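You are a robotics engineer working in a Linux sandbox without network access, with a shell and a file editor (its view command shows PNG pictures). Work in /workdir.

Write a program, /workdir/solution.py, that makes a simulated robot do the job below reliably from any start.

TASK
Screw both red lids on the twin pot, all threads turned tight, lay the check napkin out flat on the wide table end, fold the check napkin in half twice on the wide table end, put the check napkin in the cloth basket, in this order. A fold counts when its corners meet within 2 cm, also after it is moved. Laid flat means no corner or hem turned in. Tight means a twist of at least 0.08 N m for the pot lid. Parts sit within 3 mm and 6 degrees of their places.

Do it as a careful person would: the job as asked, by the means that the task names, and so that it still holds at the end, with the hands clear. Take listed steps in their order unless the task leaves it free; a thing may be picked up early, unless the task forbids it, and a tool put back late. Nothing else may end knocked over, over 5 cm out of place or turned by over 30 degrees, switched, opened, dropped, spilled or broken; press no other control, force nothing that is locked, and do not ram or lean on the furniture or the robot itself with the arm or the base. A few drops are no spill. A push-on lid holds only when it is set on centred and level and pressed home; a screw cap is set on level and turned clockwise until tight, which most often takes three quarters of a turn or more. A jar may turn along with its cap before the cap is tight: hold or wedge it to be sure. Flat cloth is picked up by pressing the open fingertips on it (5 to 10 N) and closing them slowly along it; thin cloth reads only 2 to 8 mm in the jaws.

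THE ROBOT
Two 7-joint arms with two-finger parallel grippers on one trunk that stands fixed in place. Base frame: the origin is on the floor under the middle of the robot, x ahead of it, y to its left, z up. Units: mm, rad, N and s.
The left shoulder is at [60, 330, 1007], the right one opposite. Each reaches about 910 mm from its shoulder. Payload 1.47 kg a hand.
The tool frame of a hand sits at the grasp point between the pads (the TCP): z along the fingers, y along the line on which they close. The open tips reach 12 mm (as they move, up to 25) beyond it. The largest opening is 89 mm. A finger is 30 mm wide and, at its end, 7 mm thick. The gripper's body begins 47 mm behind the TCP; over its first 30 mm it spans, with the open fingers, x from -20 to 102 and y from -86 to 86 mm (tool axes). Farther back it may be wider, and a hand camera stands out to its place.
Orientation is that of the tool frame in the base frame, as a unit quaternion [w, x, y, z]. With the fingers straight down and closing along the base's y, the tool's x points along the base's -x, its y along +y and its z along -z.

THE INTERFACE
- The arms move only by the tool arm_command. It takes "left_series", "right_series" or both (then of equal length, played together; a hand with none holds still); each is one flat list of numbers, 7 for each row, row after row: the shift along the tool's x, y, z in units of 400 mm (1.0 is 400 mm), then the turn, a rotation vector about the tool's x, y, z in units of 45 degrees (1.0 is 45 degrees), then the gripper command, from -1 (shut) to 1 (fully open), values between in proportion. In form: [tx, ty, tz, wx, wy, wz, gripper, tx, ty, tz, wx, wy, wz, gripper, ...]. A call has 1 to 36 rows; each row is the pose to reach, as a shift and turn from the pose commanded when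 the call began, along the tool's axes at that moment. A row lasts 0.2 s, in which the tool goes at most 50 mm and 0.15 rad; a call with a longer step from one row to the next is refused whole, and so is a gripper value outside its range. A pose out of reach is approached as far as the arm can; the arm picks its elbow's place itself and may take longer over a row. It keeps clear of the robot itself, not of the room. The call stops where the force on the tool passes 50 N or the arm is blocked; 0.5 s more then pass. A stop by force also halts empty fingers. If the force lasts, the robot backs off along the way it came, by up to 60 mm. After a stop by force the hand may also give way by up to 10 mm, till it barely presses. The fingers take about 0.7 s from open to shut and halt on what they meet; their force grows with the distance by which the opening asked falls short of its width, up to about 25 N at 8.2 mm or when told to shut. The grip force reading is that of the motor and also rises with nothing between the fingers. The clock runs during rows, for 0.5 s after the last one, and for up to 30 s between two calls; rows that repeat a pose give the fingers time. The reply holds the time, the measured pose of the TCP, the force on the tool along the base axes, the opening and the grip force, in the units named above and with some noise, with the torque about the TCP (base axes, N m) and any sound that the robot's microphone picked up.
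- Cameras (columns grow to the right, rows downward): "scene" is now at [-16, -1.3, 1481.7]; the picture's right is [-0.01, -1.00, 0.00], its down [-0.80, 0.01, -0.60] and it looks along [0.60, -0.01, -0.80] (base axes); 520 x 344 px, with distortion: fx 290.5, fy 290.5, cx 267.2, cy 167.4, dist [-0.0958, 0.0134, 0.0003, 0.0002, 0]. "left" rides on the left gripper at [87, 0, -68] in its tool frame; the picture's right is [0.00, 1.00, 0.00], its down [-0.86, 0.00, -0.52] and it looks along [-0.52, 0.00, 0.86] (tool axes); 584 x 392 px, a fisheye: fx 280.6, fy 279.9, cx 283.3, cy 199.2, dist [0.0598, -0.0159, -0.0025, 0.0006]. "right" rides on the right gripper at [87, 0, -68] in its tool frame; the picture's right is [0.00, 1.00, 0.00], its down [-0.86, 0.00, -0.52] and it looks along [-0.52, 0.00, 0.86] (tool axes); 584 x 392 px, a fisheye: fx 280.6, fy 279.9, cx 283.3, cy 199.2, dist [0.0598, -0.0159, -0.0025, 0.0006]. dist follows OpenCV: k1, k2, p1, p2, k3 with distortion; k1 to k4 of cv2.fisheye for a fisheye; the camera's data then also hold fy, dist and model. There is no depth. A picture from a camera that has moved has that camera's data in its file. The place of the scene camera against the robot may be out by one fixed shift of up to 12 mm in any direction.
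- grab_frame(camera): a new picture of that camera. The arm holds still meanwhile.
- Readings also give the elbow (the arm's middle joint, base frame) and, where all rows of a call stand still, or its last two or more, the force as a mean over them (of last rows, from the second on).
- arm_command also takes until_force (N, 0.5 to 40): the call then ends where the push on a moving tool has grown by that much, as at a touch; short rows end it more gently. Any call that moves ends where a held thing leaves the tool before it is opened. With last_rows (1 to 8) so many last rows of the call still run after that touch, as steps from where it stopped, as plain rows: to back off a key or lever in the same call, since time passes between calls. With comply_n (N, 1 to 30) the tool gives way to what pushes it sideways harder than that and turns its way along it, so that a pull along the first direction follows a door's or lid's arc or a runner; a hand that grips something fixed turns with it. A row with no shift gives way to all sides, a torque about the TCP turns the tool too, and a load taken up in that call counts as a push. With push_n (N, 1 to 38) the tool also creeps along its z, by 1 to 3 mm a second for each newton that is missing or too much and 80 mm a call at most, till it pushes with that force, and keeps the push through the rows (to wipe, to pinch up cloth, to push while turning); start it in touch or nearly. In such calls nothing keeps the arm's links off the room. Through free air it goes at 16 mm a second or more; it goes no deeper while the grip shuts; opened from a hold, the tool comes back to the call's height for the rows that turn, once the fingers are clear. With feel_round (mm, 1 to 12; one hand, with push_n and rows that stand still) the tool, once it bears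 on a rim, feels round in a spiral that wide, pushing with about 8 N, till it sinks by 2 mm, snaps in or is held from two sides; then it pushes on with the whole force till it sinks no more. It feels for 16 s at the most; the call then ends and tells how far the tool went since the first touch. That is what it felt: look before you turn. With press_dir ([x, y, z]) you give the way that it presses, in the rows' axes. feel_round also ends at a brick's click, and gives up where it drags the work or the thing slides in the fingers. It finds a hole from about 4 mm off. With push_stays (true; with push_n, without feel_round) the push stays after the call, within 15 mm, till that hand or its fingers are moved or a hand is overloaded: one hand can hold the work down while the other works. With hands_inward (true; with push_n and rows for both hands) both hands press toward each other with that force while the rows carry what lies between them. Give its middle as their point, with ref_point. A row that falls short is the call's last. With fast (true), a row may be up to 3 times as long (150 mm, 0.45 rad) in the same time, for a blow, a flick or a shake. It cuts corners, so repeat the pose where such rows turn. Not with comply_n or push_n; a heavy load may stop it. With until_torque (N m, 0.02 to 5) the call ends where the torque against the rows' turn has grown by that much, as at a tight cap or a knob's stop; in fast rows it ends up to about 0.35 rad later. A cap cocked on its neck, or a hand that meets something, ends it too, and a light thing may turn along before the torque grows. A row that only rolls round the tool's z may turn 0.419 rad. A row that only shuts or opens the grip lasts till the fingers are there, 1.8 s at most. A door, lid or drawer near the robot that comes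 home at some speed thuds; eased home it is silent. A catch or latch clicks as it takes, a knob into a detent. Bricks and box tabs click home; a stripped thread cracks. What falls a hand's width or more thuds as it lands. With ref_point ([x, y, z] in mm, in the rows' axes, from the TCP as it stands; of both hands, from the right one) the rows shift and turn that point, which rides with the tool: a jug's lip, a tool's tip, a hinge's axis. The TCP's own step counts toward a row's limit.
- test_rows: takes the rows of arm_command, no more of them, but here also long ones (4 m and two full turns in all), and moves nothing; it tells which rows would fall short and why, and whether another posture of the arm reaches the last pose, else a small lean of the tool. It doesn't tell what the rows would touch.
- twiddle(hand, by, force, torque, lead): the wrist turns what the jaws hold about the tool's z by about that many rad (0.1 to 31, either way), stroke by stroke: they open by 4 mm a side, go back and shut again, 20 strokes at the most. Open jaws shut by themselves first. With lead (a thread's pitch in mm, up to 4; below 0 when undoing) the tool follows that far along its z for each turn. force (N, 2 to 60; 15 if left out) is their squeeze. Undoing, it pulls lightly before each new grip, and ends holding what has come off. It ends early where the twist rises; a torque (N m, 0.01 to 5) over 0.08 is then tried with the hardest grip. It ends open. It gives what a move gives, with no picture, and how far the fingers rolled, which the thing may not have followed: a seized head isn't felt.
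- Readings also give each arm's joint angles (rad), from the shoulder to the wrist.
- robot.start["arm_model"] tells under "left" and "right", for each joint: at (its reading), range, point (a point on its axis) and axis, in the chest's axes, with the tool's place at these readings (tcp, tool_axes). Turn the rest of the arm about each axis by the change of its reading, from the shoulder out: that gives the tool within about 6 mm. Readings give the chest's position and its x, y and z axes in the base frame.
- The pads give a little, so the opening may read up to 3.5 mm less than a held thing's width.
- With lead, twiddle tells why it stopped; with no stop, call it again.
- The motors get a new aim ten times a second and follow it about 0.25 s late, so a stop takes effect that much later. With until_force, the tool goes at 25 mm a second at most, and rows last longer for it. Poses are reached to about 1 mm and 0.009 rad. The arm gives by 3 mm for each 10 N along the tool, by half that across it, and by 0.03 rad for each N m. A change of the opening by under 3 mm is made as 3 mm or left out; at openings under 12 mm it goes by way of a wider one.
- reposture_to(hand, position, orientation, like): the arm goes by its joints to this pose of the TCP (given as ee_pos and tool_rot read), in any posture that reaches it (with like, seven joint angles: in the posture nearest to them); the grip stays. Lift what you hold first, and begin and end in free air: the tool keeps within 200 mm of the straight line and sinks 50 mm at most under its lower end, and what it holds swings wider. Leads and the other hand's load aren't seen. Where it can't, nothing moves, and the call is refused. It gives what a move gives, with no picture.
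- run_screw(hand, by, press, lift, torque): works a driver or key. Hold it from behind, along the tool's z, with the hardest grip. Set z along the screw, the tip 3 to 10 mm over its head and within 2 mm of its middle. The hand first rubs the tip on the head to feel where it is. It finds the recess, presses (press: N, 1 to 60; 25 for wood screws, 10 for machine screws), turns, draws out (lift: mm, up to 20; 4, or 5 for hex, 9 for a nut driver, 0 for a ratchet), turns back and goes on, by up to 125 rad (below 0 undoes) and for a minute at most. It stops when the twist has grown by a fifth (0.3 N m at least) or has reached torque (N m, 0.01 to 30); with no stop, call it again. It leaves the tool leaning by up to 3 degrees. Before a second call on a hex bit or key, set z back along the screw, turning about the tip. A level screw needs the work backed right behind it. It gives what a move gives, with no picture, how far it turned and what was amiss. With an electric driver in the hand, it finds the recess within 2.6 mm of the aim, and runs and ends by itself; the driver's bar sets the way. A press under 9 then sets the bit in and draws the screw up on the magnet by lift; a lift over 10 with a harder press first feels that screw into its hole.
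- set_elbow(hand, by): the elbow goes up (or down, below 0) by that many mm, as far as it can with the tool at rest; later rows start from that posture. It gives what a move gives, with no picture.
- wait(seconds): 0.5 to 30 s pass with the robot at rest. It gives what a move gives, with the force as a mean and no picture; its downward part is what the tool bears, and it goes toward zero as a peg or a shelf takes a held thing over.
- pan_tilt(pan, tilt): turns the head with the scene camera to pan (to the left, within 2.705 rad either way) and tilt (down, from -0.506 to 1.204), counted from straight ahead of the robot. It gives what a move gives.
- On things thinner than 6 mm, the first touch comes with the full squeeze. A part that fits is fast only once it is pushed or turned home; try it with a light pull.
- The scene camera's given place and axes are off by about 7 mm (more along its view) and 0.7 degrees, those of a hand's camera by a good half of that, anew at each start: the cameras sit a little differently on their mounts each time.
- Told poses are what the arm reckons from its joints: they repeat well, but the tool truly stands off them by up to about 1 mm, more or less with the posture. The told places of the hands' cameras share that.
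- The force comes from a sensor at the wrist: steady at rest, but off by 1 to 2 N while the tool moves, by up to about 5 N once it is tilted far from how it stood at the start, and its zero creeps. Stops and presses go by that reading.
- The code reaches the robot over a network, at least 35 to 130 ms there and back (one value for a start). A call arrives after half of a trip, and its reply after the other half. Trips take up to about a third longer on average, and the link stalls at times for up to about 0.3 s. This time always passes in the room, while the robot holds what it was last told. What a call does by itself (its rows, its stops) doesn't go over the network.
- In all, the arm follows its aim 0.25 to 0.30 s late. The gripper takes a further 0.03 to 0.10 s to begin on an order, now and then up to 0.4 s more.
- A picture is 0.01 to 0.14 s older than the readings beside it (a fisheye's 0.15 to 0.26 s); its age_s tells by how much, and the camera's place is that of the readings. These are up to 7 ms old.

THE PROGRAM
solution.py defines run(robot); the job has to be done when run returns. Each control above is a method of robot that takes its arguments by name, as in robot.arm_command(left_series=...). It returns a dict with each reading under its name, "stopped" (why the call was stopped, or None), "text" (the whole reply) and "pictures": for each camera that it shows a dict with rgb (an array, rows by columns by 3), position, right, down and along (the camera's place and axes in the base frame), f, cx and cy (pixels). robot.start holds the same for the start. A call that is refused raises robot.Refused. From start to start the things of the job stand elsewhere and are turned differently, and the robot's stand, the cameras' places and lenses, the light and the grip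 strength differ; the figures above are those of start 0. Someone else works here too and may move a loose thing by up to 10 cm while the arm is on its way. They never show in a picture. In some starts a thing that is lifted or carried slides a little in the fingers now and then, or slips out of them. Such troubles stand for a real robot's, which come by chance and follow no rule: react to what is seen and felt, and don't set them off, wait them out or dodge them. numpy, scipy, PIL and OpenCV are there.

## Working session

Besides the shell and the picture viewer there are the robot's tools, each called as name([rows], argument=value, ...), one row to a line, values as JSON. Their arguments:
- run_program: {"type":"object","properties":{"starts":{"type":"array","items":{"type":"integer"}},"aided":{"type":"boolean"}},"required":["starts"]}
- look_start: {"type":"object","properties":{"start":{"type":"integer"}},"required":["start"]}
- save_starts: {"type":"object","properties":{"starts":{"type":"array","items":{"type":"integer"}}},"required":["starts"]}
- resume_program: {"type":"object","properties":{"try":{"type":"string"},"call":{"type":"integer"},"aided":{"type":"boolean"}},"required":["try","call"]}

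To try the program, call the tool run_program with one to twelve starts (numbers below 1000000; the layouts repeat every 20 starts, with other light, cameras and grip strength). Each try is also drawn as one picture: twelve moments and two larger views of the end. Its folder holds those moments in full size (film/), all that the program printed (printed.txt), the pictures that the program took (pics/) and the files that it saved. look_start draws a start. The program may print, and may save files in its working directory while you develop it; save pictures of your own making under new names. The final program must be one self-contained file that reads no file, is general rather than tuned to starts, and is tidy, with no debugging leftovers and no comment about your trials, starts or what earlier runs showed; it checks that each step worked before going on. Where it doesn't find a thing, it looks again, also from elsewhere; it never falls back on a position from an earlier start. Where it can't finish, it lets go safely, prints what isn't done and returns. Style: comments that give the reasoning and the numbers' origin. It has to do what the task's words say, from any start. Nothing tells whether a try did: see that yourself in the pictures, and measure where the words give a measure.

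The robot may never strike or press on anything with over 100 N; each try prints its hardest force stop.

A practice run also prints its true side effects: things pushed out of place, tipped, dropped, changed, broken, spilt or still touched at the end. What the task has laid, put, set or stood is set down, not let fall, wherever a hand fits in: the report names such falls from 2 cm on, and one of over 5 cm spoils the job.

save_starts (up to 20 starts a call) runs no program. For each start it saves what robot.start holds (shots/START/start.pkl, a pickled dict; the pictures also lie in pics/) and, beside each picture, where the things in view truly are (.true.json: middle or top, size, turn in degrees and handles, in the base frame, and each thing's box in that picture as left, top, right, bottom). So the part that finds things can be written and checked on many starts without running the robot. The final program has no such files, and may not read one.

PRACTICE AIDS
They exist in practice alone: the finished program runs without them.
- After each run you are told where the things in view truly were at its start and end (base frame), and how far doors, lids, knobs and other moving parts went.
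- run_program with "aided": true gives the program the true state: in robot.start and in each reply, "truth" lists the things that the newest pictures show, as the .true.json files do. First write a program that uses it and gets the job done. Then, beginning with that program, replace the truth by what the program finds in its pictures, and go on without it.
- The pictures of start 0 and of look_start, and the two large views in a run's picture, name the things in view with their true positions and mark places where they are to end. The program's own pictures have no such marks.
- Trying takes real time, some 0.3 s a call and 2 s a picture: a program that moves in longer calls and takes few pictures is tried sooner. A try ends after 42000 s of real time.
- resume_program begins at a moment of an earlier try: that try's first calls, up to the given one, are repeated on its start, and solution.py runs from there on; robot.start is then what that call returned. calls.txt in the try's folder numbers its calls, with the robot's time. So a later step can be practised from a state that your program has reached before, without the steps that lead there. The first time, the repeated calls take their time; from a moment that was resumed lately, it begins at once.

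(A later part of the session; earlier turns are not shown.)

```bash
cd /workdir; cat src/10_head.py src/20_camera.py src/30_body.py
```

```text
"""Screw the lids on the twin pot, then spread, fold and put away the check napkin.

Lengths are mm, angles degrees unless named otherwise; places are in the base frame.
"""
from contextlib import suppress
from copy import copy
from dataclasses import dataclass, replace
from itertools import combinations, product

import cv2
import numpy as np
from scipy import ndimage
from scipy.optimize import least_squares
from scipy.spatial.transform import Rotation

# Sizes of the furniture and the things, as measured. Their places are always looked for.
TABLE_Z = 720.0                    # height of the table top
TABLE_DEPTH = 360.0                # of the wide table end, front to back
TRAY_FLOOR, TRAY_HEIGHT = 4.0, 12.0
LID_RADIUS, LID_HEIGHT = 29.0, 14.0
RIM_RADIUS = 24.4                  # middle of the thin rim of a pot's neck
RIM_Z = TABLE_Z + TRAY_FLOOR + 70.0
NECK_SPACING = 82.0
BASKET_SIZE, BASKET_HEIGHT, BASKET_FLOOR = np.array([260.0, 200.0]), 35.0, 4.0
LONG, SHORT = 410.0, 273.0         # the napkin's hems
CHECK = 30.3                       # its pattern's period
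MIDDLE_OFF_WHITE = 6.1             # from the middle of a white stripe to the napkin's
DIAGONAL = float(np.hypot(LONG, SHORT))

# The robot.
SIDE = {"left": 1, "right": -1}    # sign of y on that hand's side
OTHER = {"left": "right", "right": "left"}
OPEN = 89.0
TIP = 25.0                         # shut fingertips lie this far past the TCP
FINGER_WIDTH, FINGER_THICKNESS = 30.0, 7.0


class Setback(Exception):
    """A step did not work; the caller looks again and retries."""


def unit(vector):
    vector = np.asarray(vector, float)
    return vector / np.linalg.norm(vector)


def heading(angle):
    """Level unit vector(s) at that angle from the base's x."""
    angle = np.radians(angle)
    return np.stack([np.cos(angle), np.sin(angle)], -1)


def bearing(vector):
    return float(np.degrees(np.arctan2(vector[1], vector[0])))


def across(vector):
    """The level vector a quarter turn to the left."""
    return np.array([-vector[1], vector[0]])


def distance(a, b):
    return float(np.linalg.norm(np.subtract(a, b)))


def above(place, height):
    """The point that high over the table top."""
    return np.array([place[0], place[1], TABLE_Z + height])


# ---------------------------------------------------------------- cameras

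# A hand camera's nominal mount in the tool frame: its place, and its right, down and along.
MOUNT_PLACE = np.array([87.0, 0.0, -68.0])
MOUNT_PITCH = 31.2
MOUNT_AXES = Rotation.from_euler("y", -MOUNT_PITCH, degrees=True).apply([[0, 1, 0], [-1, 0, 0], [0, 0, 1]])


class View:
    """A picture with its lens and the camera's place."""

    def __init__(self, picture, place=None, axes=None):
        self.rgb = picture["rgb"]
        self.place = np.array(picture["position"] if place is None else place, float)
        self.axes = np.array([picture[k] for k in ("right", "down", "along")] if axes is None else axes, float)
        self.focal = np.array([picture["f"], picture.get("fy", picture["f"])])
        self.centre = np.array([picture["cx"], picture["cy"]])
        self.dist = np.array(picture["dist"], float)
        self.fisheye = picture["model"] == "fisheye"
        # Pixels that show the room. The fisheye goes dark 310 px from its centre.
        rows, columns = np.indices(self.rgb.shape[:2])
        self.clear = (np.hypot(columns - self.centre[0], rows - self.centre[1]) < 310).astype(np.uint8)

    def project(self, points):
        x, y, z = np.moveaxis((np.asarray(points, float) - self.place) @ self.axes.T, -1, 0)
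        k = self.dist
        if self.fisheye:
            radius = np.hypot(x, y) + 1e-9
            angle = np.arctan2(radius, z)
            scale = angle * np.polyval([k[3], k[2], k[1], k[0], 1], angle ** 2) / radius
            u, v = x * scale, y * scale
        else:
            x, y = x / np.maximum(z, 1e-3), y / np.maximum(z, 1e-3)
            r2 = x * x + y * y
            scale = np.polyval([k[4], k[1], k[0], 1], r2)
            u = x * scale + 2 * k[2] * x * y + k[3] * (r2 + 2 * x * x)
            v = y * scale + 2 * k[3] * x * y + k[2] * (r2 + 2 * y * y)
        return np.stack([u, v], -1) * self.focal + self.centre

    def sample(self, points):
        """Colours at a 2-D array of points, and whether each of them is in sight."""
        pixels = np.clip(self.project(points), -1e4, 1e4).astype(np.float32)
        rgb = cv2.remap(self.rgb.astype(np.float32), pixels, None, cv2.INTER_LINEAR)
        return rgb, cv2.remap(self.clear, pixels, None, cv2.INTER_NEAREST) > 0

    def onto(self, points, z):
        """Where the sight lines through these points meet the level z."""
        rays = np.asarray(points, float) - self.place
        return (self.place + rays * (z - self.place[2]) / rays[..., 2:])[..., :2]

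    def turned(self, axes):
        """The same view in other axes, given as rows."""
        view = copy(self)
        view.place, view.axes = axes @ self.place, self.axes @ axes.T
        return view


def wall_axes(toward):
    """Up, left and back: in these axes a sheet that hangs across that direction lies level."""
    return np.array([[0, 0, 1], [*across(toward), 0], [*-toward, 0]])


class Plan:
    """A view redrawn from straight above, true to scale for things on the level z."""

    def __init__(self, view, centre, half, z=TABLE_Z + 2, cell=1.0):
        self.view, self.z, self.cell = view, z, cell
        half = np.broadcast_to(half, 2)
        self.origin = np.asarray(centre[:2], float) - half
        self.xy = self.origin + cell * np.moveaxis(np.indices((2 * half / cell).astype(int) + 1), 0, -1)
        self.rgb, self.seen = view.sample(np.dstack([self.xy, np.full(self.xy.shape[:2], z)]))
        # Log ratios to green depend little on light and shade, and a camera's cast shifts them
        # by under 0.08. (redness, blueness): table (1.0, 0.1), tray (-0.7, -0.4), basket
        # (0.2, -0.4), napkin from white (0, -0.1) to yellow (0.15, -0.9). The 4 tames dark noise.
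        logs = np.log(cv2.GaussianBlur(self.rgb, (0, 0), 0.8) + 4)
        self.redness, self.blueness = logs[..., 0] - logs[..., 1], logs[..., 2] - logs[..., 1]

    def index(self, places):
        return (np.asarray(places, float) - self.origin) / self.cell

    def at(self, layer, places):
        """A layer's values at these places; zero off the plan."""
        return ndimage.map_coordinates(layer.astype(np.float32), np.moveaxis(self.index(places), -1, 0), order=1)

    def inside(self, polygon):
        """Mask of the convex hull of these places."""
        mask = np.zeros(self.seen.shape, np.uint8)
        hull = cv2.convexHull(np.round(self.index(polygon)[:, ::-1]).astype(np.int32))
        return cv2.fillConvexPoly(mask, hull, 1) > 0

    def disc(self, diameter):
        size = 2 * int(diameter / self.cell / 2) + 1
        return cv2.getStructuringElement(cv2.MORPH_ELLIPSE, (size, size))

    def opened(self, mask, diameter):
        return cv2.morphologyEx(mask.astype(np.uint8), cv2.MORPH_OPEN, self.disc(diameter)) > 0

    def closed(self, mask, diameter):
        return cv2.morphologyEx(mask.astype(np.uint8), cv2.MORPH_CLOSE, self.disc(diameter)) > 0

    def grown(self, mask, by):
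        return cv2.dilate(mask.astype(np.uint8), self.disc(2 * by)) > 0

    def shrunk(self, mask, by):
        return ~self.grown(~mask, by)

    def mean(self, layer, weight, sigma):
        """A layer's local mean over the masked or weighted cells."""
        total, count = (cv2.GaussianBlur((weight * part).astype(np.float32), (0, 0), sigma / self.cell)
                        for part in (layer, 1))
        return total / (count + 1e-9)

    def area(self, mask):
        return float(mask.sum()) * self.cell ** 2


def best_patch(mask, weight=None):
    """The connected part of a mask that holds the most weight (or area)."""
    labels, count = ndimage.label(mask)
    if not count:
        return mask
    return labels == 1 + np.argmax(ndimage.sum(mask if weight is None else weight, labels, range(1, count + 1)))


def mounted_view(picture, error):
    """A hand camera's view in the tool frame; error is its mount's shift (mm) and turn (rad)."""
    return View(picture, MOUNT_PLACE + error[:3], Rotation.from_rotvec(error[3:]).apply(MOUNT_AXES))


def finger_outline(opening):
    """Points on the open fingers' silhouette, the edges' directions and a point inside (tool frame).

    The four edges of a finger: its end, the end and the rear side of its pad, and its back."""
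    face = opening / 2 + 1.3       # the pad's rounded border lies this far behind its face
    edges = [((15, face + 2, 11), (15, face + 5, 11), 4),
             ((12, face + 0.25, 12), (-10, face + 0.25, 12), 10),
             ((-15, face - 0.15, 8), (-15, face - 0.15, -14), 10),
             ((15, face + 7.5, 10), (15, face + 7.5, -1), 7)]
    rows = [np.array([point, unit(np.subtract(end, start)), (0, face + 2, 0)]) * [1, side, 1]
            for side in (1, -1) for start, end, count in edges for point in np.linspace(start, end, count)]
    return np.moveaxis(np.array(rows), 1, 0)


def find_finger_edges(picture, opening, error, search):
    """Where the fingers' outline shows in a picture: pixels, outward normals and which are good."""
    view = mounted_view(picture, error)
    points, directions, inner = finger_outline(opening)
    pixels = view.project(points)
    normals = (view.project(points + directions) - pixels)[:, ::-1] * [1, -1]
    normals /= np.linalg.norm(normals, axis=1, keepdims=True)
    normals *= np.sign(((pixels - view.project(inner)) * normals).sum(1))[:, None]
    # The fingers are dark and grey; everything behind them is brighter or more colourful.
    rgb = view.rgb.astype(np.float32)
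    vivid = ndimage.gaussian_filter(np.sqrt(2 * rgb.max(2) - rgb.min(2)), 0.7)

    def read(where):
        return ndimage.map_coordinates(vivid, [where[..., 1], where[..., 0]], order=1, mode="nearest")

    shifts = np.moveaxis(np.indices((2 * search + 1,) * 2) - search, 0, -1).reshape(-1, 1, 2)
    for finger in (points[:, 1] > 0, points[:, 1] < 0):
        tried, out = pixels[finger] + shifts, normals[finger]
        score = np.clip(read(tried + 1.5 * out) - read(tried - 1.5 * out), -1, 2)
        score -= 0.15 * np.clip(read(tried - 3 * out) - 8, 0, 9)
        pixels[finger] = tried[score.sum(1).argmax()]
    offsets = np.arange(-3, 3.01, 0.1)
    lines = pixels[:, None] + offsets[:, None] * normals[:, None]
    rise = read(lines + 0.8 * normals[:, None]) ** 2 - read(lines - 0.8 * normals[:, None]) ** 2
    best = rise.argmax(1)
    good = (rise.max(1) > 12) & (best > 0) & (best < len(offsets) - 1)
    return lines[np.arange(len(best)), best], normals, good


def mount_error(picture, opening):
    """How a hand camera really sits, from its own open fingers, and what share of their outline fits.

    Mounts are off by some 4 mm and 0.4 degrees (the weak priors), too much for a lid on its neck."""
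    error, points = np.zeros(6), finger_outline(opening)[0]
    for search in (24, 0):
        pixels, normals, good = find_finger_edges(picture, opening, error, search)

        def misfit(guess):
            gaps = ((mounted_view(picture, guess).project(points) - pixels) * normals).sum(1)
            return np.concatenate([good * gaps, guess[:3] / 4, guess[3:] / 0.005])

        error = least_squares(misfit, error, loss="cauchy", f_scale=0.5 + search / 8,
                              x_scale=[1, 1, 1, 0.005, 0.005, 0.005]).x
    return error, np.mean(good & (np.abs(misfit(error)[:len(good)]) < 0.7))

# ---------------------------------------------------------------- the arms

FINGERS_DOWN = Rotation.from_euler("y", 180, degrees=True)
ROW_SHIFT, ROW_TURN, ROW_ROLL, CALL_ROWS = 45.0, 7.8, 22.0, 36    # a little under the interface's limits
WRIST_BEHIND, WRIST_ASIDE = 247.0, 76.0    # the wrist's centre from the TCP, by the arm model
WRIST_REACH = 625.0                        # the straight arm has 649; the rest keeps the elbow bent


@dataclass(frozen=True)
class Pose:
    """Where a hand's fingertips are, and how it is turned and opened.

    At yaw 180 the jaws close along y and the camera is on the far side; the last joint allows
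    about 175 degrees either way of the arm's bearing plus 180, so yaw isn't wrapped. lean is a
    level vector: how many degrees the fingers point that way off straight down."""
    tip: np.ndarray
    yaw: float = 180.0
    lean: tuple = (0.0, 0.0)
    opening: float = 0.0

    @property
    def rotation(self):
        swing = Rotation.from_rotvec([self.lean[1], -self.lean[0], 0], degrees=True)
        return swing * Rotation.from_euler("z", self.yaw, degrees=True) * FINGERS_DOWN

    @property
    def tcp(self):
        return self.tip - self.rotation.apply([0, 0, TIP])

    def shifted(self, by):
        return replace(self, tip=self.tip + by)

    def toward(self, goal, share):
        def mix(a, b):
            return np.add(a, share * np.subtract(b, a))
        return Pose(mix(self.tip, goal.tip), float(mix(self.yaw, goal.yaw)), mix(self.lean, goal.lean),
                    float(mix(self.opening, goal.opening)))


def drawn_back(opening):
    """By how much open fingertips fall short of TIP: they swing on links of 55 mm."""
    return 55 - np.sqrt(55 ** 2 - (opening / 2 - 9) ** 2)


def shoulder(hand):
    return np.array([60.0, 330.0 * SIDE[hand], 1007.0])


def parked(hand):
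    """To the side, out of the other hand's and the head's way."""
    return Pose(above((350, 440 * SIDE[hand]), 240), opening=OPEN)


def arm_bearing(hand, place):
    return bearing(np.subtract(place[:2], shoulder(hand)[:2]))


def within_reach(hand, pose):
    along = pose.rotation.apply([0, 0, 1])
    offset = pose.tcp - WRIST_BEHIND * along - shoulder(hand)
    aside = np.linalg.norm(np.cross(offset, along)) - WRIST_ASIDE
    return np.hypot(offset @ along, aside) <= WRIST_REACH


def leaning(hand, pose, direction=None):
    """The pose, leant along direction (else away from the shoulder) just enough to be reached."""
    direction = heading(arm_bearing(hand, pose.tip)) if direction is None else np.asarray(direction)
    for extra in range(0, 66, 2):
        leant = replace(pose, lean=np.add(pose.lean, extra * direction))
        if within_reach(hand, leant):
            return leant
    raise Setback("out of the arm's reach")


def jaw_yaw(closing, near):
    """Of the yaws at which the jaws close along that level vector, the one next to near."""
    yaw = bearing(closing) - 90
    return yaw + 180 * round((near - yaw) / 180)


class Body:
    """The robot in terms of fingertip poses, with its latest readings."""

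    def __init__(self, robot):
        self.robot = robot
        self.readings = dict(robot.start)
        self.asked = {hand: min(self.opening(hand), OPEN) for hand in SIDE}
        self.mount = {hand: np.zeros(6) for hand in SIDE}
        self.mount_fit = {hand: 0.0 for hand in SIDE}
        for hand in SIDE:
            if hand in robot.start["pictures"]:
                self.calibrate(hand, robot.start["pictures"][hand])

    def opening(self, hand):
        return self.readings[hand + "_opening"]

    def force(self, hand):
        return np.array(self.readings[hand + "_ft_force"])

    def twist(self, hand):
        """Torque that resists a clockwise turn about the vertical, N m."""
        return self.readings[hand + "_ft_torque"][2]

    def pose(self, hand):
        w, *xyz = self.readings[hand + "_tool_rot"]
        rotation = Rotation.from_quat([*xyz, w])
        along = rotation.apply([0, 0, 1])
        level = max(np.hypot(*along[:2]), 1e-9)
        lean = along[:2] / level * np.degrees(np.arctan2(level, -along[2]))
        tip = np.array(self.readings[hand + "_ee_pos"]) + TIP * along
        yaw = np.degrees((Pose(tip, 0.0, lean).rotation.inv() * rotation).as_rotvec() @ [0, 0, -1])
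        # The last joint tells which full turn the yaw is in.
        rough = arm_bearing(hand, tip) + 180 + SIDE[hand] * np.degrees(self.readings[hand + "_joint angles"][6])
        return Pose(tip, yaw + 360 * round((rough - yaw) / 360), lean, self.asked[hand])

    def move(self, paths, step=ROW_SHIFT, rows=1, rest=0, **options):
        """Take each hand through its list of poses, in step with the other.

        A leg has at least rows rows of at most step mm; rest rows then stand still. Returns whether
        a stop asked for in options came; any other stop is a Setback."""
        last = {hand: self.pose(hand) for hand in paths}
        series = {hand: [] for hand in paths}
        for leg in zip(*paths.values()):
            goals = dict(zip(paths, leg))
            count = max(rows, *(self.rows_needed(last[hand], goals[hand], step) for hand in paths))
            for hand in paths:
                series[hand] += [last[hand].toward(goals[hand], (i + 1) / count) for i in range(count)]
            last = goals
        for hand in paths:
            series[hand] += [last[hand]] * rest
        for first in range(0, len(next(iter(series.values()))), CALL_ROWS):
            parts = {hand: poses[first:first + CALL_ROWS] for hand, poses in series.items()}
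            stopped = self.send(parts, options)
            if stopped and "asked" in stopped:
                return True
            if stopped:
                raise Setback(stopped)
        return False

    @staticmethod
    def rows_needed(start, goal, step):
        shift, tilt = distance(start.tip, goal.tip), distance(start.lean, goal.lean)
        only_rolls = shift == 0 and tilt == 0
        turn = (abs(goal.yaw - start.yaw) + tilt) / (ROW_ROLL if only_rolls else ROW_TURN)
        return int(np.ceil(max(shift / step, turn)))

    def send(self, series, options):
        """One call of arm_command, its rows counted from where the tools stand."""
        arguments = {}
        for hand, poses in series.items():
            start = self.pose(hand)
            back = start.rotation.inv()
            rows = [[*back.apply(pose.tcp - start.tcp) / 400, *(back * pose.rotation).as_rotvec() / (np.pi / 4),
                     np.clip(2 * pose.opening / OPEN - 1, -1, 1)] for pose in poses]
            arguments[hand + "_series"] = np.round(rows, 6).ravel().tolist()
        try:
            reply = self.robot.arm_command(**arguments, **options)
        except self.robot.Refused as refusal:
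            raise Setback(str(refusal)) from refusal
        self.readings.update(reply)
        self.asked.update({hand: poses[-1].opening for hand, poses in series.items()})
        if "out of reach" in reply["text"] and not reply["stopped"] and any(
                distance(self.pose(hand).tip, poses[-1].tip) > 12 for hand, poses in series.items()):
            for hand in series:
                self.straighten(hand)
            return "the arm fell short"
        return reply["stopped"]

    def go(self, hand, *poses, **how):
        return self.move({hand: poses}, **how)

    def grip(self, hands, opening, **how):
        """Change the opening where the hands stand."""
        self.move({hand: [replace(self.pose(hand), opening=opening)] for hand in hands}, **how)

    def way_to(self, hand, goal):
        """Straight up from the table first, then on to the goal."""
        pose = self.pose(hand)
        return [leaning(hand, replace(pose, tip=above(pose.tip, max(pose.tip[2] - TABLE_Z, 110)))), goal]

    def park(self, *hands):
        paths = {hand: self.way_to(hand, parked(hand)) for hand in hands
                 if distance(self.pose(hand).tip, parked(hand).tip) > 20 or self.opening(hand) < OPEN - 2}
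        if paths:
            self.move(paths)
        for hand in hands:
            self.straighten(hand)

    def reposture(self, hand, pose, like):
        """Go to a pose in free air by the joints, in the posture nearest to like; if refused, stay."""
        with suppress(self.robot.Refused):
            self.readings.update(self.robot.reposture_to(
                hand=hand, position=pose.tcp.tolist(), orientation=np.roll(pose.rotation.as_quat(), 1).tolist(),
                like=[float(angle) for angle in like]))

    def straighten(self, hand, limit=0.7):
        """Bring the elbow back over the line from shoulder to hand.

        Row by row the elbow wanders sideways, till the first joint would meet its end."""
        joints, pose = self.readings[hand + "_joint angles"], self.pose(hand)
        if abs(joints[2]) > limit:
            turn = arm_bearing(hand, pose.tip)
            first, last = SIDE[hand] * np.radians([-turn, pose.yaw - turn - 180])
            self.reposture(hand, pose, [first, 0.2, 0.0, joints[3], 0.0, 1.2, last])

    def picture(self, camera):
        return self.robot.grab_frame(camera=camera)["pictures"][camera]

    def calibrate(self, hand, picture):
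        """Keep the best fit of the camera's mount; a finger before a dark ground fits badly."""
        if self.mount_fit[hand] < 0.9 and self.opening(hand) > OPEN - 2:
            error, fit = mount_error(picture, self.opening(hand))
            if fit > max(self.mount_fit[hand], 0.5):
                self.mount[hand], self.mount_fit[hand] = error, fit

    def look(self, hand):
        """The hand camera's view, placed by the calibrated mount, with the fingers masked out."""
        picture = self.picture(hand)
        self.calibrate(hand, picture)
        local = mounted_view(picture, self.mount[hand])
        tool = View(picture).axes.T @ MOUNT_AXES
        view = View(picture, self.readings[hand + "_ee_pos"] + tool @ local.place, local.axes @ tool.T)
        half = self.opening(hand) / 2
        end = TIP + 1 - drawn_back(2 * half)
        for side in (1, -1):
            corners = [(x, side * (half + y), z) for x in (-18, 18)
                       for y, z in ((-1, end), (11, end), (17, end - 16), (-1, -45), (50, -45))]
            cv2.fillConvexPoly(view.clear, cv2.convexHull(local.project(corners).astype(np.int32)), 0)
        return view

    def viewpoint(self, hand, target, height, yaw=180.0, lean=0.0):
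        """A pose whose camera is that high over the target and has it in the picture's clear part.

        The fingers hide what lies over 11 degrees below the optical axis, so the target goes 12 above."""
        for extra in range(0, 60, 4):
            pose = Pose(np.zeros(3), yaw, lean * -heading(yaw) + extra * heading(arm_bearing(hand, target)), OPEN)
            sight = pose.rotation.apply(Rotation.from_euler("y", 12 - MOUNT_PITCH, degrees=True).apply([0, 0, 1]))
            camera = target + sight * height / sight[2]
            pose = pose.shifted(camera - pose.tcp - pose.rotation.apply(MOUNT_PLACE))
            if within_reach(hand, pose):
                return pose
        raise Setback("no viewpoint within reach")

    def look_at(self, hand, target, height, yaw=180.0, lean=0.0, alone=False):
        """A view of the target from a viewpoint; if alone, the other hand parks meanwhile."""
        paths = {hand: self.way_to(hand, self.viewpoint(hand, target, height, yaw, lean))}
        if alone:
            paths[OTHER[hand]] = self.way_to(OTHER[hand], parked(OTHER[hand]))
        # Two rows of rest: the arm lags 0.3 s and the picture another 0.25 s.
        self.move(paths, rest=2)
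        view = self.look(hand)
        for moved in paths:
            self.straighten(moved)
        return view
```

```bash
cd /workdir; cat src/50_napvision.py src/70_fold.py src/80_basket.py
```

```text
# ---------------------------------------------------------------- seeing the napkin

PINCH = 32.0    # opening before a pinch: it gathers a pleat half as high


class Napkin:
    """The napkin's outline as one view shows it."""

    def __init__(self, plan):
        self.plan, self.mask = plan, cloth_mask(plan)
        self.area = self.plan.area(self.mask)
        if self.area < 50 * 50:
            raise Setback("the napkin is not in view")
        contour = max(cv2.findContours(self.mask.astype(np.uint8), cv2.RETR_EXTERNAL, cv2.CHAIN_APPROX_NONE)[0], key=len)
        self.outline = self.plan.xy[contour[:, 0, 1], contour[:, 0, 0]]
        self.middle = self.plan.xy[self.mask].mean(0)

    def extreme(self, direction):
        return self.outline[(self.outline @ direction).argmax()]

    def tips(self):
        """The outline's pointed places, sharpest first: a free corner has a quarter of cloth round it."""
        share = self.plan.at(self.plan.mean(self.mask | ~self.plan.seen, np.ones_like(self.mask), 7), self.outline)
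        found = []
        for index in np.argsort(share):
            if (not found or share[index] < 0.42) and all(distance(self.outline[index], other) > 45 for other in found):
                found.append(self.outline[index])
        return found

    def corners(self):
        """Where the outline's four straight sides meet: near left, near right, far right, far left."""
        box = cv2.boxPoints(cv2.minAreaRect(self.outline.astype(np.float32))).astype(float)
        box = box[np.argsort([-bearing(corner - box.mean(0)) % 360 for corner in box])][[2, 1, 0, 3]]
        ways = np.array([unit(way) for way in np.roll(box, -1, 0) - box])
        nearest = np.argmin([np.abs((self.outline - start) @ across(way)) for start, way in zip(box, ways)], 0)
        lines = []
        for index, (start, way, length) in enumerate(zip(box, ways, side_lengths(box))):
            # The corners themselves may be round or curled, so a side's ends are left out.
            side = self.outline[(nearest == index) & (np.abs((self.outline - start) @ way / length - 0.5) < 0.42)]
            if len(side) < 20:
                return box
            line = cv2.fitLine(side.astype(np.float32), cv2.DIST_HUBER, 1.0, 0.01, 0.01).ravel()
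            lines.append([*across(line[:2]), across(line[:2]) @ line[2:]])
        pairs = np.stack([np.roll(lines, 1, 0), lines], 1)
        return np.linalg.solve(pairs[..., :2], pairs[..., 2:])[..., 0]

    def wave(self, place, direction):
        """The checks' swing along that direction round that place; its phase tells where white lies."""
        plan = self.plan
        # A window of about one check's radius tells directions some 10 degrees apart.
        cloth = plan.shrunk(self.mask & plan.seen, 4)
        swing = np.exp(-((plan.xy - place) ** 2).sum(-1) / (2 * 24 ** 2)) * cloth * (plan.blueness - plan.mean(plan.blueness, cloth, 12))
        return (swing * np.exp(2j * np.pi * (plan.xy - place) @ direction / CHECK)).sum()

    def stripes(self, place, direction):
        """How strongly the checks round that place repeat along and across that direction."""
        return sum(abs(self.wave(place, way)) ** 2 for way in (direction, across(direction)))

    def to_middle(self, place, along):
        """How far along from a place within 6 mm of it the uppermost layer's middle line runs."""
        white = np.angle(self.wave(place, along)) / (2 * np.pi) * CHECK
        return min(white + np.array([MIDDLE_OFF_WHITE, -MIDDLE_OFF_WHITE]), key=abs)

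    def to_edge(self, place, outward):
        """How far outward from a place near it the outline runs."""
        ahead, aside = np.array([outward, across(outward)]) @ (self.outline - place).T
        ahead = ahead[(np.abs(aside) < 12) & (np.abs(ahead) < 45)]
        if not len(ahead):
            raise Setback("the napkin's edge isn't where it was")
        return float(np.median(ahead))

    def face(self):
        """1 or -1, by which face of the open napkin is up: its checks lie off centre both ways."""
        corners = self.corners()
        along = lengthwise(corners)
        return np.sign(np.prod([self.wave(corners.mean(0), way).imag for way in (along, across(along))]))

    def shear(self):
        """How far to the left of the far hem's middle the near hem's lies, by the open napkin's checks."""
        corners = self.corners()
        along = lengthwise(corners)
        waves = np.array([self.wave(corners.mean(0) + by * across(along), along) for by in (-115, 0, 115)])
        # Cut off by the hems, the outer windows are centred only 218 apart.
        return np.angle(waves[1:] / waves[:-1]).sum() / (2 * np.pi) * CHECK * SHORT / 218

    def corner_gaps(self):
        """How far the cloth stays from each of its corners."""
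        return np.linalg.norm(self.outline - self.corners()[:, None], axis=2).min(1)

    def bluntness(self, corner):
        """The outline's width 3 mm in from its end at that corner; blur makes it 10 for a sharp one."""
        outward = unit(np.sign(corner - self.middle))
        reach = self.outline @ outward
        return np.ptp(self.outline[reach > reach.max() - 3] @ across(outward))

    def pinch_near(self, layout, hand, goal, closings, yaw=None, margin=2):
        """The pinch nearest to goal, along one of these directions, with both fingertips wholly on cloth."""
        places = goal + np.moveaxis(np.mgrid[-70:71:2, -70:71:2], 0, -1).reshape(-1, 2)
        places = places[np.argsort(np.linalg.norm(places - goal, axis=1))]
        cloth, options = self.plan.shrunk(self.mask, margin), []
        for closing in closings:
            pads = np.array([side * (PINCH / 2 + depth) * closing + width * across(closing) for side in (1, -1)
                             for depth in (0, FINGER_THICKNESS) for width in np.linspace(-0.5, 0.5, 5) * FINGER_WIDTH])
            fits = places[self.plan.at(cloth, places[:, None] + pads).min(1) > 0.5]
            for place in np.concatenate([fits[:20], fits[20::25]]):
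                with suppress(Setback):
                    pose = pinch_pose(layout, hand, place, closing, yaw=yaw)
                    # A leaning finger holds with its corner only: 3 degrees count as a millimetre.
                    options.append((distance(place, goal) + np.hypot(*pose.lean) / 3, pose))
                    break
        if not options:
            raise Setback("no place to pinch the napkin")
        return min(options, key=lambda option: option[0])[1]


def side_lengths(corners):
    """Of the near, right, far and left side."""
    return np.linalg.norm(corners - np.roll(corners, -1, 0), axis=1)


def lengthwise(corners):
    """The direction from the right side's middle to the left one's."""
    near_left, near_right, far_right, far_left = corners
    return unit(near_left + far_left - near_right - far_right)


def lowest_corner(views, place, toward):
    """Where the sight lines to the lowest yellow of the napkin that hangs over that place meet.

    Also returns by how much they miss each other: two low corners may each be lowest in one view."""
    axes = wall_axes(toward)
    # From 215 mm up, the sight lines pass over the basket and all else that is tan.
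    centre, sights = axes @ above(place, 335), []
    for view in views:
        plan = Plan(view.turned(axes), centre, (120, 200), centre[2])
        yellow = plan.opened(pale(plan) & (plan.blueness < -0.35) & (plan.redness > -0.05), 4)
        points = plan.xy[yellow & best_patch(plan.closed(yellow, 22), yellow)]
        if len(points) < 200:
            return None, np.inf
        lowest = points[points[:, 0] < points[:, 0].min() + 5].mean(0)
        sights.append(unit(np.array([*lowest, centre[2]]) @ axes - view.place))
    apart = views[1].place - views[0].place
    lengths = np.linalg.lstsq(np.transpose([sights[0], -sights[1]]), apart, rcond=None)[0]
    ends = [view.place + length * sight for view, length, sight in zip(views, lengths, sights)]
    return np.mean(ends, 0), distance(*ends)


def pinch_pose(layout, hand, place, closing, opening=PINCH, yaw=None):
    """The hand on the table at that place, turned near that yaw or else with its camera to the left.

    Both fingertips must touch, so the hand may lean only about the line on which they close."""
    turn = arm_bearing(hand, place)
    outward = across(closing) * np.sign(across(closing) @ heading(turn))
    first = jaw_yaw(closing, 225 + turn if yaw is None else yaw)
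    for yaw in (first, first - 180, first + 180):
        for lean in range(0, 46, 2):
            pose = Pose(above(place, FINGER_WIDTH / 2 * np.sin(np.radians(lean))), yaw, lean * outward, opening)
            if within_reach(hand, pose):
                if 10 < yaw - turn < 350 and layout.has_room(pose):
                    return pose
                break
    raise Setback("no room or reach for a pinch")


# ---------------------------------------------------------------- folding

# A pinch raises a crest. Pinched at both ends of its middle line and lifted, the napkin hangs
# doubled with its corners level, and drawn out along the table it lies folded.

DRAG = 60.0          # a lay is this much longer than what hangs
# The second fold's pinches lie this far in from the hems and from the first crest, which leaves
# 106 mm between the hands. Their bodies clear each other if the near one leans 10 degrees more.
FAR_IN, NEAR_IN = 12.0, 20.0
FAR_LEAN, NEAR_LEAN = 14.0, 24.0
TWO_PLY = 2.25       # the jaws read up to this on a pleat of one layer, and up to 4.6 on one of two


def measure(body, near, floor=0.0):
    """The corners of the folded napkin near that place, seen from as nearly overhead as can be."""
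    return mean_corners(two_views(body, near, 380, 16, floor))


def lean_needed(*poses):
    """How far ahead hands must lean to reach all of these poses, each a dict by hand."""
    for extra in range(0, 60, 2):
        if all(within_reach(hand, leant(pose, extra)) for pair in poses for hand, pose in pair.items()):
            return extra
    return np.inf


def leant(pose, extra):
    return replace(pose, lean=np.add(pose.lean, extra * AHEAD))


def in_step(poses):
    """The poses, all leant ahead as far as the farthest needs, so that the hands keep their distance."""
    extra = lean_needed(poses)
    if extra == np.inf:
        raise Setback("out of the arms' reach")
    return {hand: leant(pose, extra) for hand, pose in poses.items()}


def follow(body, legs, **how):
    legs = [in_step(leg) for leg in legs]
    body.move({hand: [leg[hand] for leg in legs] for hand in legs[0]}, **how)


def carry(body, grips, stations, **how):
    """Take the hands from their grips through stations of (level shift, height, further lean)."""
    follow(body, [{hand: Pose(above(pose.tip[:2] + shift, height), pose.yaw, np.add(pose.lean, lean))
                   for hand, pose in grips.items()} for shift, height, lean in stations], **how)
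    check_held(body, *grips)


def press_crest(body, hands, floor, onward):
    """Let go of the standing crest, and press it over onward with the shut fingers.

    While it stands the layers go round a bend, which leaves each 5 mm shorter than the one above."""
    body.grip(hands, 15)
    poses = {hand: body.pose(hand) for hand in hands}
    follow(body, [{hand: pose.shifted(pose.rotation.apply([0, 0, -26])) for hand, pose in poses.items()}], step=9)
    for ahead, height, step in ((-14, 30, 9), (14, 3, 6), (14, 80, 25)):
        follow(body, [{hand: Pose(above(pose.tip[:2] + ahead * onward, floor + height), pose.yaw, pose.lean)
                       for hand, pose in poses.items()}], step=step)


def lay_doubled(body, grips, length, start, direction, lean):
    """Lift the crest till the halves of that length of cloth hang, shift it by start and lay it out that way."""
    depth, raised = (length - PINCH) / 2, max(pose.tip[2] for pose in grips.values()) - TABLE_Z
    carry(body, grips, [(0, raised + depth + 28, 0), (start, raised + depth + 24, 0)], step=25, rest=2)
    # Hems that land steeply buckle and tuck under, so they graze the table at 1 in 2 and bend back.
    # In the end they slide, which draws all layers taut.
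    carry(body, grips, [(start + share * (depth + DRAG) * direction, raised + height, -share ** 2 * lean * direction)
                        for share, height in ((0.22, depth - 10), (0.43, depth - 42), (0.85, depth / 5), (1, 6 + lean / 5))],
          step=16)
    press_crest(body, grips, raised, direction)


def fold_lengthwise(body, layout, corners):
    """Fold the flat napkin into a strip that lies along the table's front edge."""
    near_left, near_right, far_right, far_left = corners
    ends = {"left": (near_left + far_left) / 2, "right": (near_right + far_right) / 2}
    along = lengthwise(corners)
    grips = {hand: pinch_pose(layout, hand, end - 22 * SIDE[hand] * along, across(along))
             for hand, end in ends.items()}
    pinch(body, grips)
    start = (layout.front + NEAR_HEM + SHORT / 2 + DRAG - corners[:, 0].mean()) * AHEAD
    lay_doubled(body, grips, SHORT, start, across(along), 15)


def plan_crosswise(layout, hems, crest, along):
    """The grips for the second fold and the y at which its lay starts, with the least lean that reaches.

    The hands stand one behind the other, their cameras turned outward. The near one leans out of
    the far one's way; the arms aren't mirror images, so the left one has to lean more."""
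    def grips(far, extra, shift=0.0, height=0.0):
        rows = ((far, hems - FAR_IN * outward, 0, FAR_LEAN + extra),
                (OTHER[far], crest + NEAR_IN * outward, 180 * SIDE[far], NEAR_LEAN + extra + 7 * (far == "right")))
        return {hand: Pose(above(place + shift * LEFTWARD, height + FINGER_WIDTH / 2 * np.sin(np.radians(tilt))),
                           jaw_yaw(along, 180) + turn, tilt * outward, PINCH) for hand, place, turn, tilt in rows}

    # The lay is 250 long, the crest falls 25 onward, and fingers that take it need 45 to the basket.
    outward, middle, options = -across(along), layout.spot(0)[1], []
    for far in SIDE:
        for start in np.arange(middle + layout.gap / 2 - 320, middle - layout.gap / 2 + 15, -10):
            extra = lean_needed(*(grips(far, 0, y - hems[1], height)
                                  for y, height in ((hems[1], 215), (start, 215), (start + 250, 6))))
            # Among equals, the arms stay farthest apart where the lay is centred a little to the far hand's side.
            options.append((extra + 10 * (far == "right") + abs(start + 125 - 75 * SIDE[far]) / 100, far, extra, start))
    _, far, extra, start = min(options, default=(0, "", np.inf, 0))
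    if extra > 20:
        raise Setback("no room or reach for the second fold")
    return grips(far, extra), start


def fold_crosswise(body, layout, corners):
    """Fold the strip in half.

    A light, flat pinch takes the upper layer alone. The leaning fingers bear on their heels,
    and pressed hard these drive the lower layer too."""
    near_left, near_right, far_right, far_left = corners
    along, hems, crest = lengthwise(corners), (far_left + far_right) / 2, (near_left + near_right) / 2
    grips, start = plan_crosswise(layout, hems, crest, along)
    body.move({hand: [leaning(hand, pose.shifted([0, 150 * SIDE[hand], 130]))] for hand, pose in grips.items()})
    for hand in SIDE:
        body.straighten(hand, 0.2)    # or the forearms may meet
    body.move({hand: [leaning(hand, pose.shifted([0, 0, height])) for height in (100, 45)] for hand, pose in grips.items()}, rest=2)
    # Each degree by which the grips' line is askew parts the corners by 6 mm, so each hand
    # centres itself on the checks under it.
    for (hand, pose), outward, depth in zip(grips.items(), (-across(along), across(along)), (FAR_IN, NEAR_IN)):
        strip, place = Napkin(Plan(body.look(hand), pose.tip, 90)), pose.tip[:2]
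        grips[hand] = pose.shifted([*strip.to_middle(place, along) * along + (strip.to_edge(place, outward) - depth) * outward, 0])
    pinch(body, grips, force=16)
    if body.opening(next(iter(grips))) <= TWO_PLY:
        raise Setback("the far hand holds the upper layer only")
    lay_doubled(body, grips, LONG, (start - hems[1]) * LEFTWARD, along, 0)
    part_hands(body, *SIDE)


# A fold's outline is as much too large as its layers lie askew. With the corners met, the round
# crests make it this large:
STRIP_WIDTH, PACKET_LENGTH = SHORT / 2 + 2, LONG / 2 + 6


def strip_error(corners):
    """How far apart the corners lie after the first fold, whose crest is the near side."""
    near, right, far, left = side_lengths(corners)
    return float(np.hypot(2 * (max(left, right) - STRIP_WIDTH), far - near - 6))


def packet_error(corners):
    """How far apart the corners lie after the second fold, whose crest is the left side."""
    near, right, far, left = side_lengths(corners)
    return float(np.hypot(2 * (far - PACKET_LENGTH), 1.4 * (right - STRIP_WIDTH)))


# ---------------------------------------------------------------- the basket

BASKET_WALL = 7.0    # from the outside of the basket's rim to the inside of its flared wall, half way up
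NOSE = 24.0          # opening for the bite on a folded napkin's crest


def find_basket(body, layout):
    """The basket's middle and its long axis, pointing left, from its rim seen from above."""
    guess = layout.basket.mean(0)
    view = body.look_at("left", above(guess, BASKET_HEIGHT), 330, lean=15, alone=True)
    plan = without_floor(Plan(view, guess, (190, 280), TABLE_Z + BASKET_HEIGHT))
    tan = best_patch(plan.opened(ndimage.binary_fill_holes(basket_cells(plan)), 40))
    if plan.area(tan) < 0.8 * BASKET_SIZE.prod():
        raise Setback("the basket is not in full view")
    box = cv2.boxPoints(cv2.minAreaRect(plan.xy[tan].astype(np.float32))).astype(float)
    axis = unit(max(box[1] - box[0], box[2] - box[1], key=np.linalg.norm))
    return box.mean(0), axis * np.sign(axis[1])


def shove(body, hand, wall, by, height):
    """Push the wall at that place by so much along y, with two fingers side by side so that it turns square."""
    onward = np.sign(by) * LEFTWARD
    touching = wall - FINGER_WIDTH / 2 * onward
    touch_down(body, {hand: leaning(hand, Pose(above(touching - 25 * onward, height - 6), 270, opening=50))})
    pose = body.pose(hand)
    body.go(hand, replace(pose, tip=np.array([*touching + by * LEFTWARD, pose.tip[2]])), step=6)
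    body.go(hand, *(leaning(hand, body.pose(hand).shifted([*-10 * onward, rise])) for rise in (0, 90)), step=25)


def make_room(body, layout):
    """Move the basket and the tray apart if the gap is too narrow for the napkin and the fingers at its hems.

    Each may end 50 mm out of place, and the pot may have crept 11 on its tray already."""
    lacking = LONG + 70 - layout.gap
    if lacking > 8:
        middle, _ = find_basket(body, layout)
        shove(body, "left", middle + (BASKET_SIZE[0] / 2 - BASKET_WALL) * LEFTWARD, min(lacking, 38), 16)
        body.park("left")
    if lacking > 38 + 8:
        edge = np.array([(layout.tray[:, 0].min() + layout.tray[:, 0].max()) / 2, layout.tray[:, 1].max()])
        shove(body, "right", edge, -min(lacking - 38, 28), 4)


def take_crest(body, layout, corners):
    """Pinch the very nose of the second crest; a wider bite would draw the top layer along.

    The hand gives way to the hind finger as it closes. A bite that misses shifts nothing."""
    onward, crest = lengthwise(corners), corners[[0, 3]].mean(0)
    for past in (1, -3, -7):    # where the leading pad comes down, counted from the outline
        grip = pinch_pose(layout, "left", crest + (past - NOSE / 2) * onward, onward, NOSE, yaw=180)
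        touch_down(body, {"left": grip.shifted([0, 0, 4])})
        pose = body.pose("left")
        with suppress(Setback):
            body.go("left", pose, replace(pose.shifted([*-NOSE / 4 * onward, 0]), opening=0), rows=6, push_n=2)
            body.go("left", body.pose("left").shifted([*12 * onward, 14]), rows=3)
            check_held(body, "left")
            return body.pose("left")
        body.grip(["left"], NOSE)
    raise Setback("the folded napkin's crest can't be taken")


def put_in_basket(body, layout, corners):
    """Draw the folded napkin by its crest over the rim into the basket, and return the basket's middle.

    Kept low, the layers lie on each other all the way; hanging free, they would slip apart."""
    middle, axis = find_basket(body, layout)
    grip = take_crest(body, layout, corners)
    # The path runs a little near the robot, which keeps the four loose corners off the far wall.
    wall = middle - (BASKET_SIZE[0] / 2 - 4) * axis + 8 * across(axis) - grip.tip[:2]
    carry(body, {"left": Pose(grip.tip, jaw_yaw(axis, 180))},
          [(wall + travel * axis, height, 0) for travel, height in ((-30, 50), (90, 50), (185, 30), (219, 12))],
          step=16, rest=2)
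    body.grip(["left"], 20)
    body.go("left", leaning("left", body.pose("left").shifted([0, 0, 70]), AHEAD), step=15)
    return middle
```

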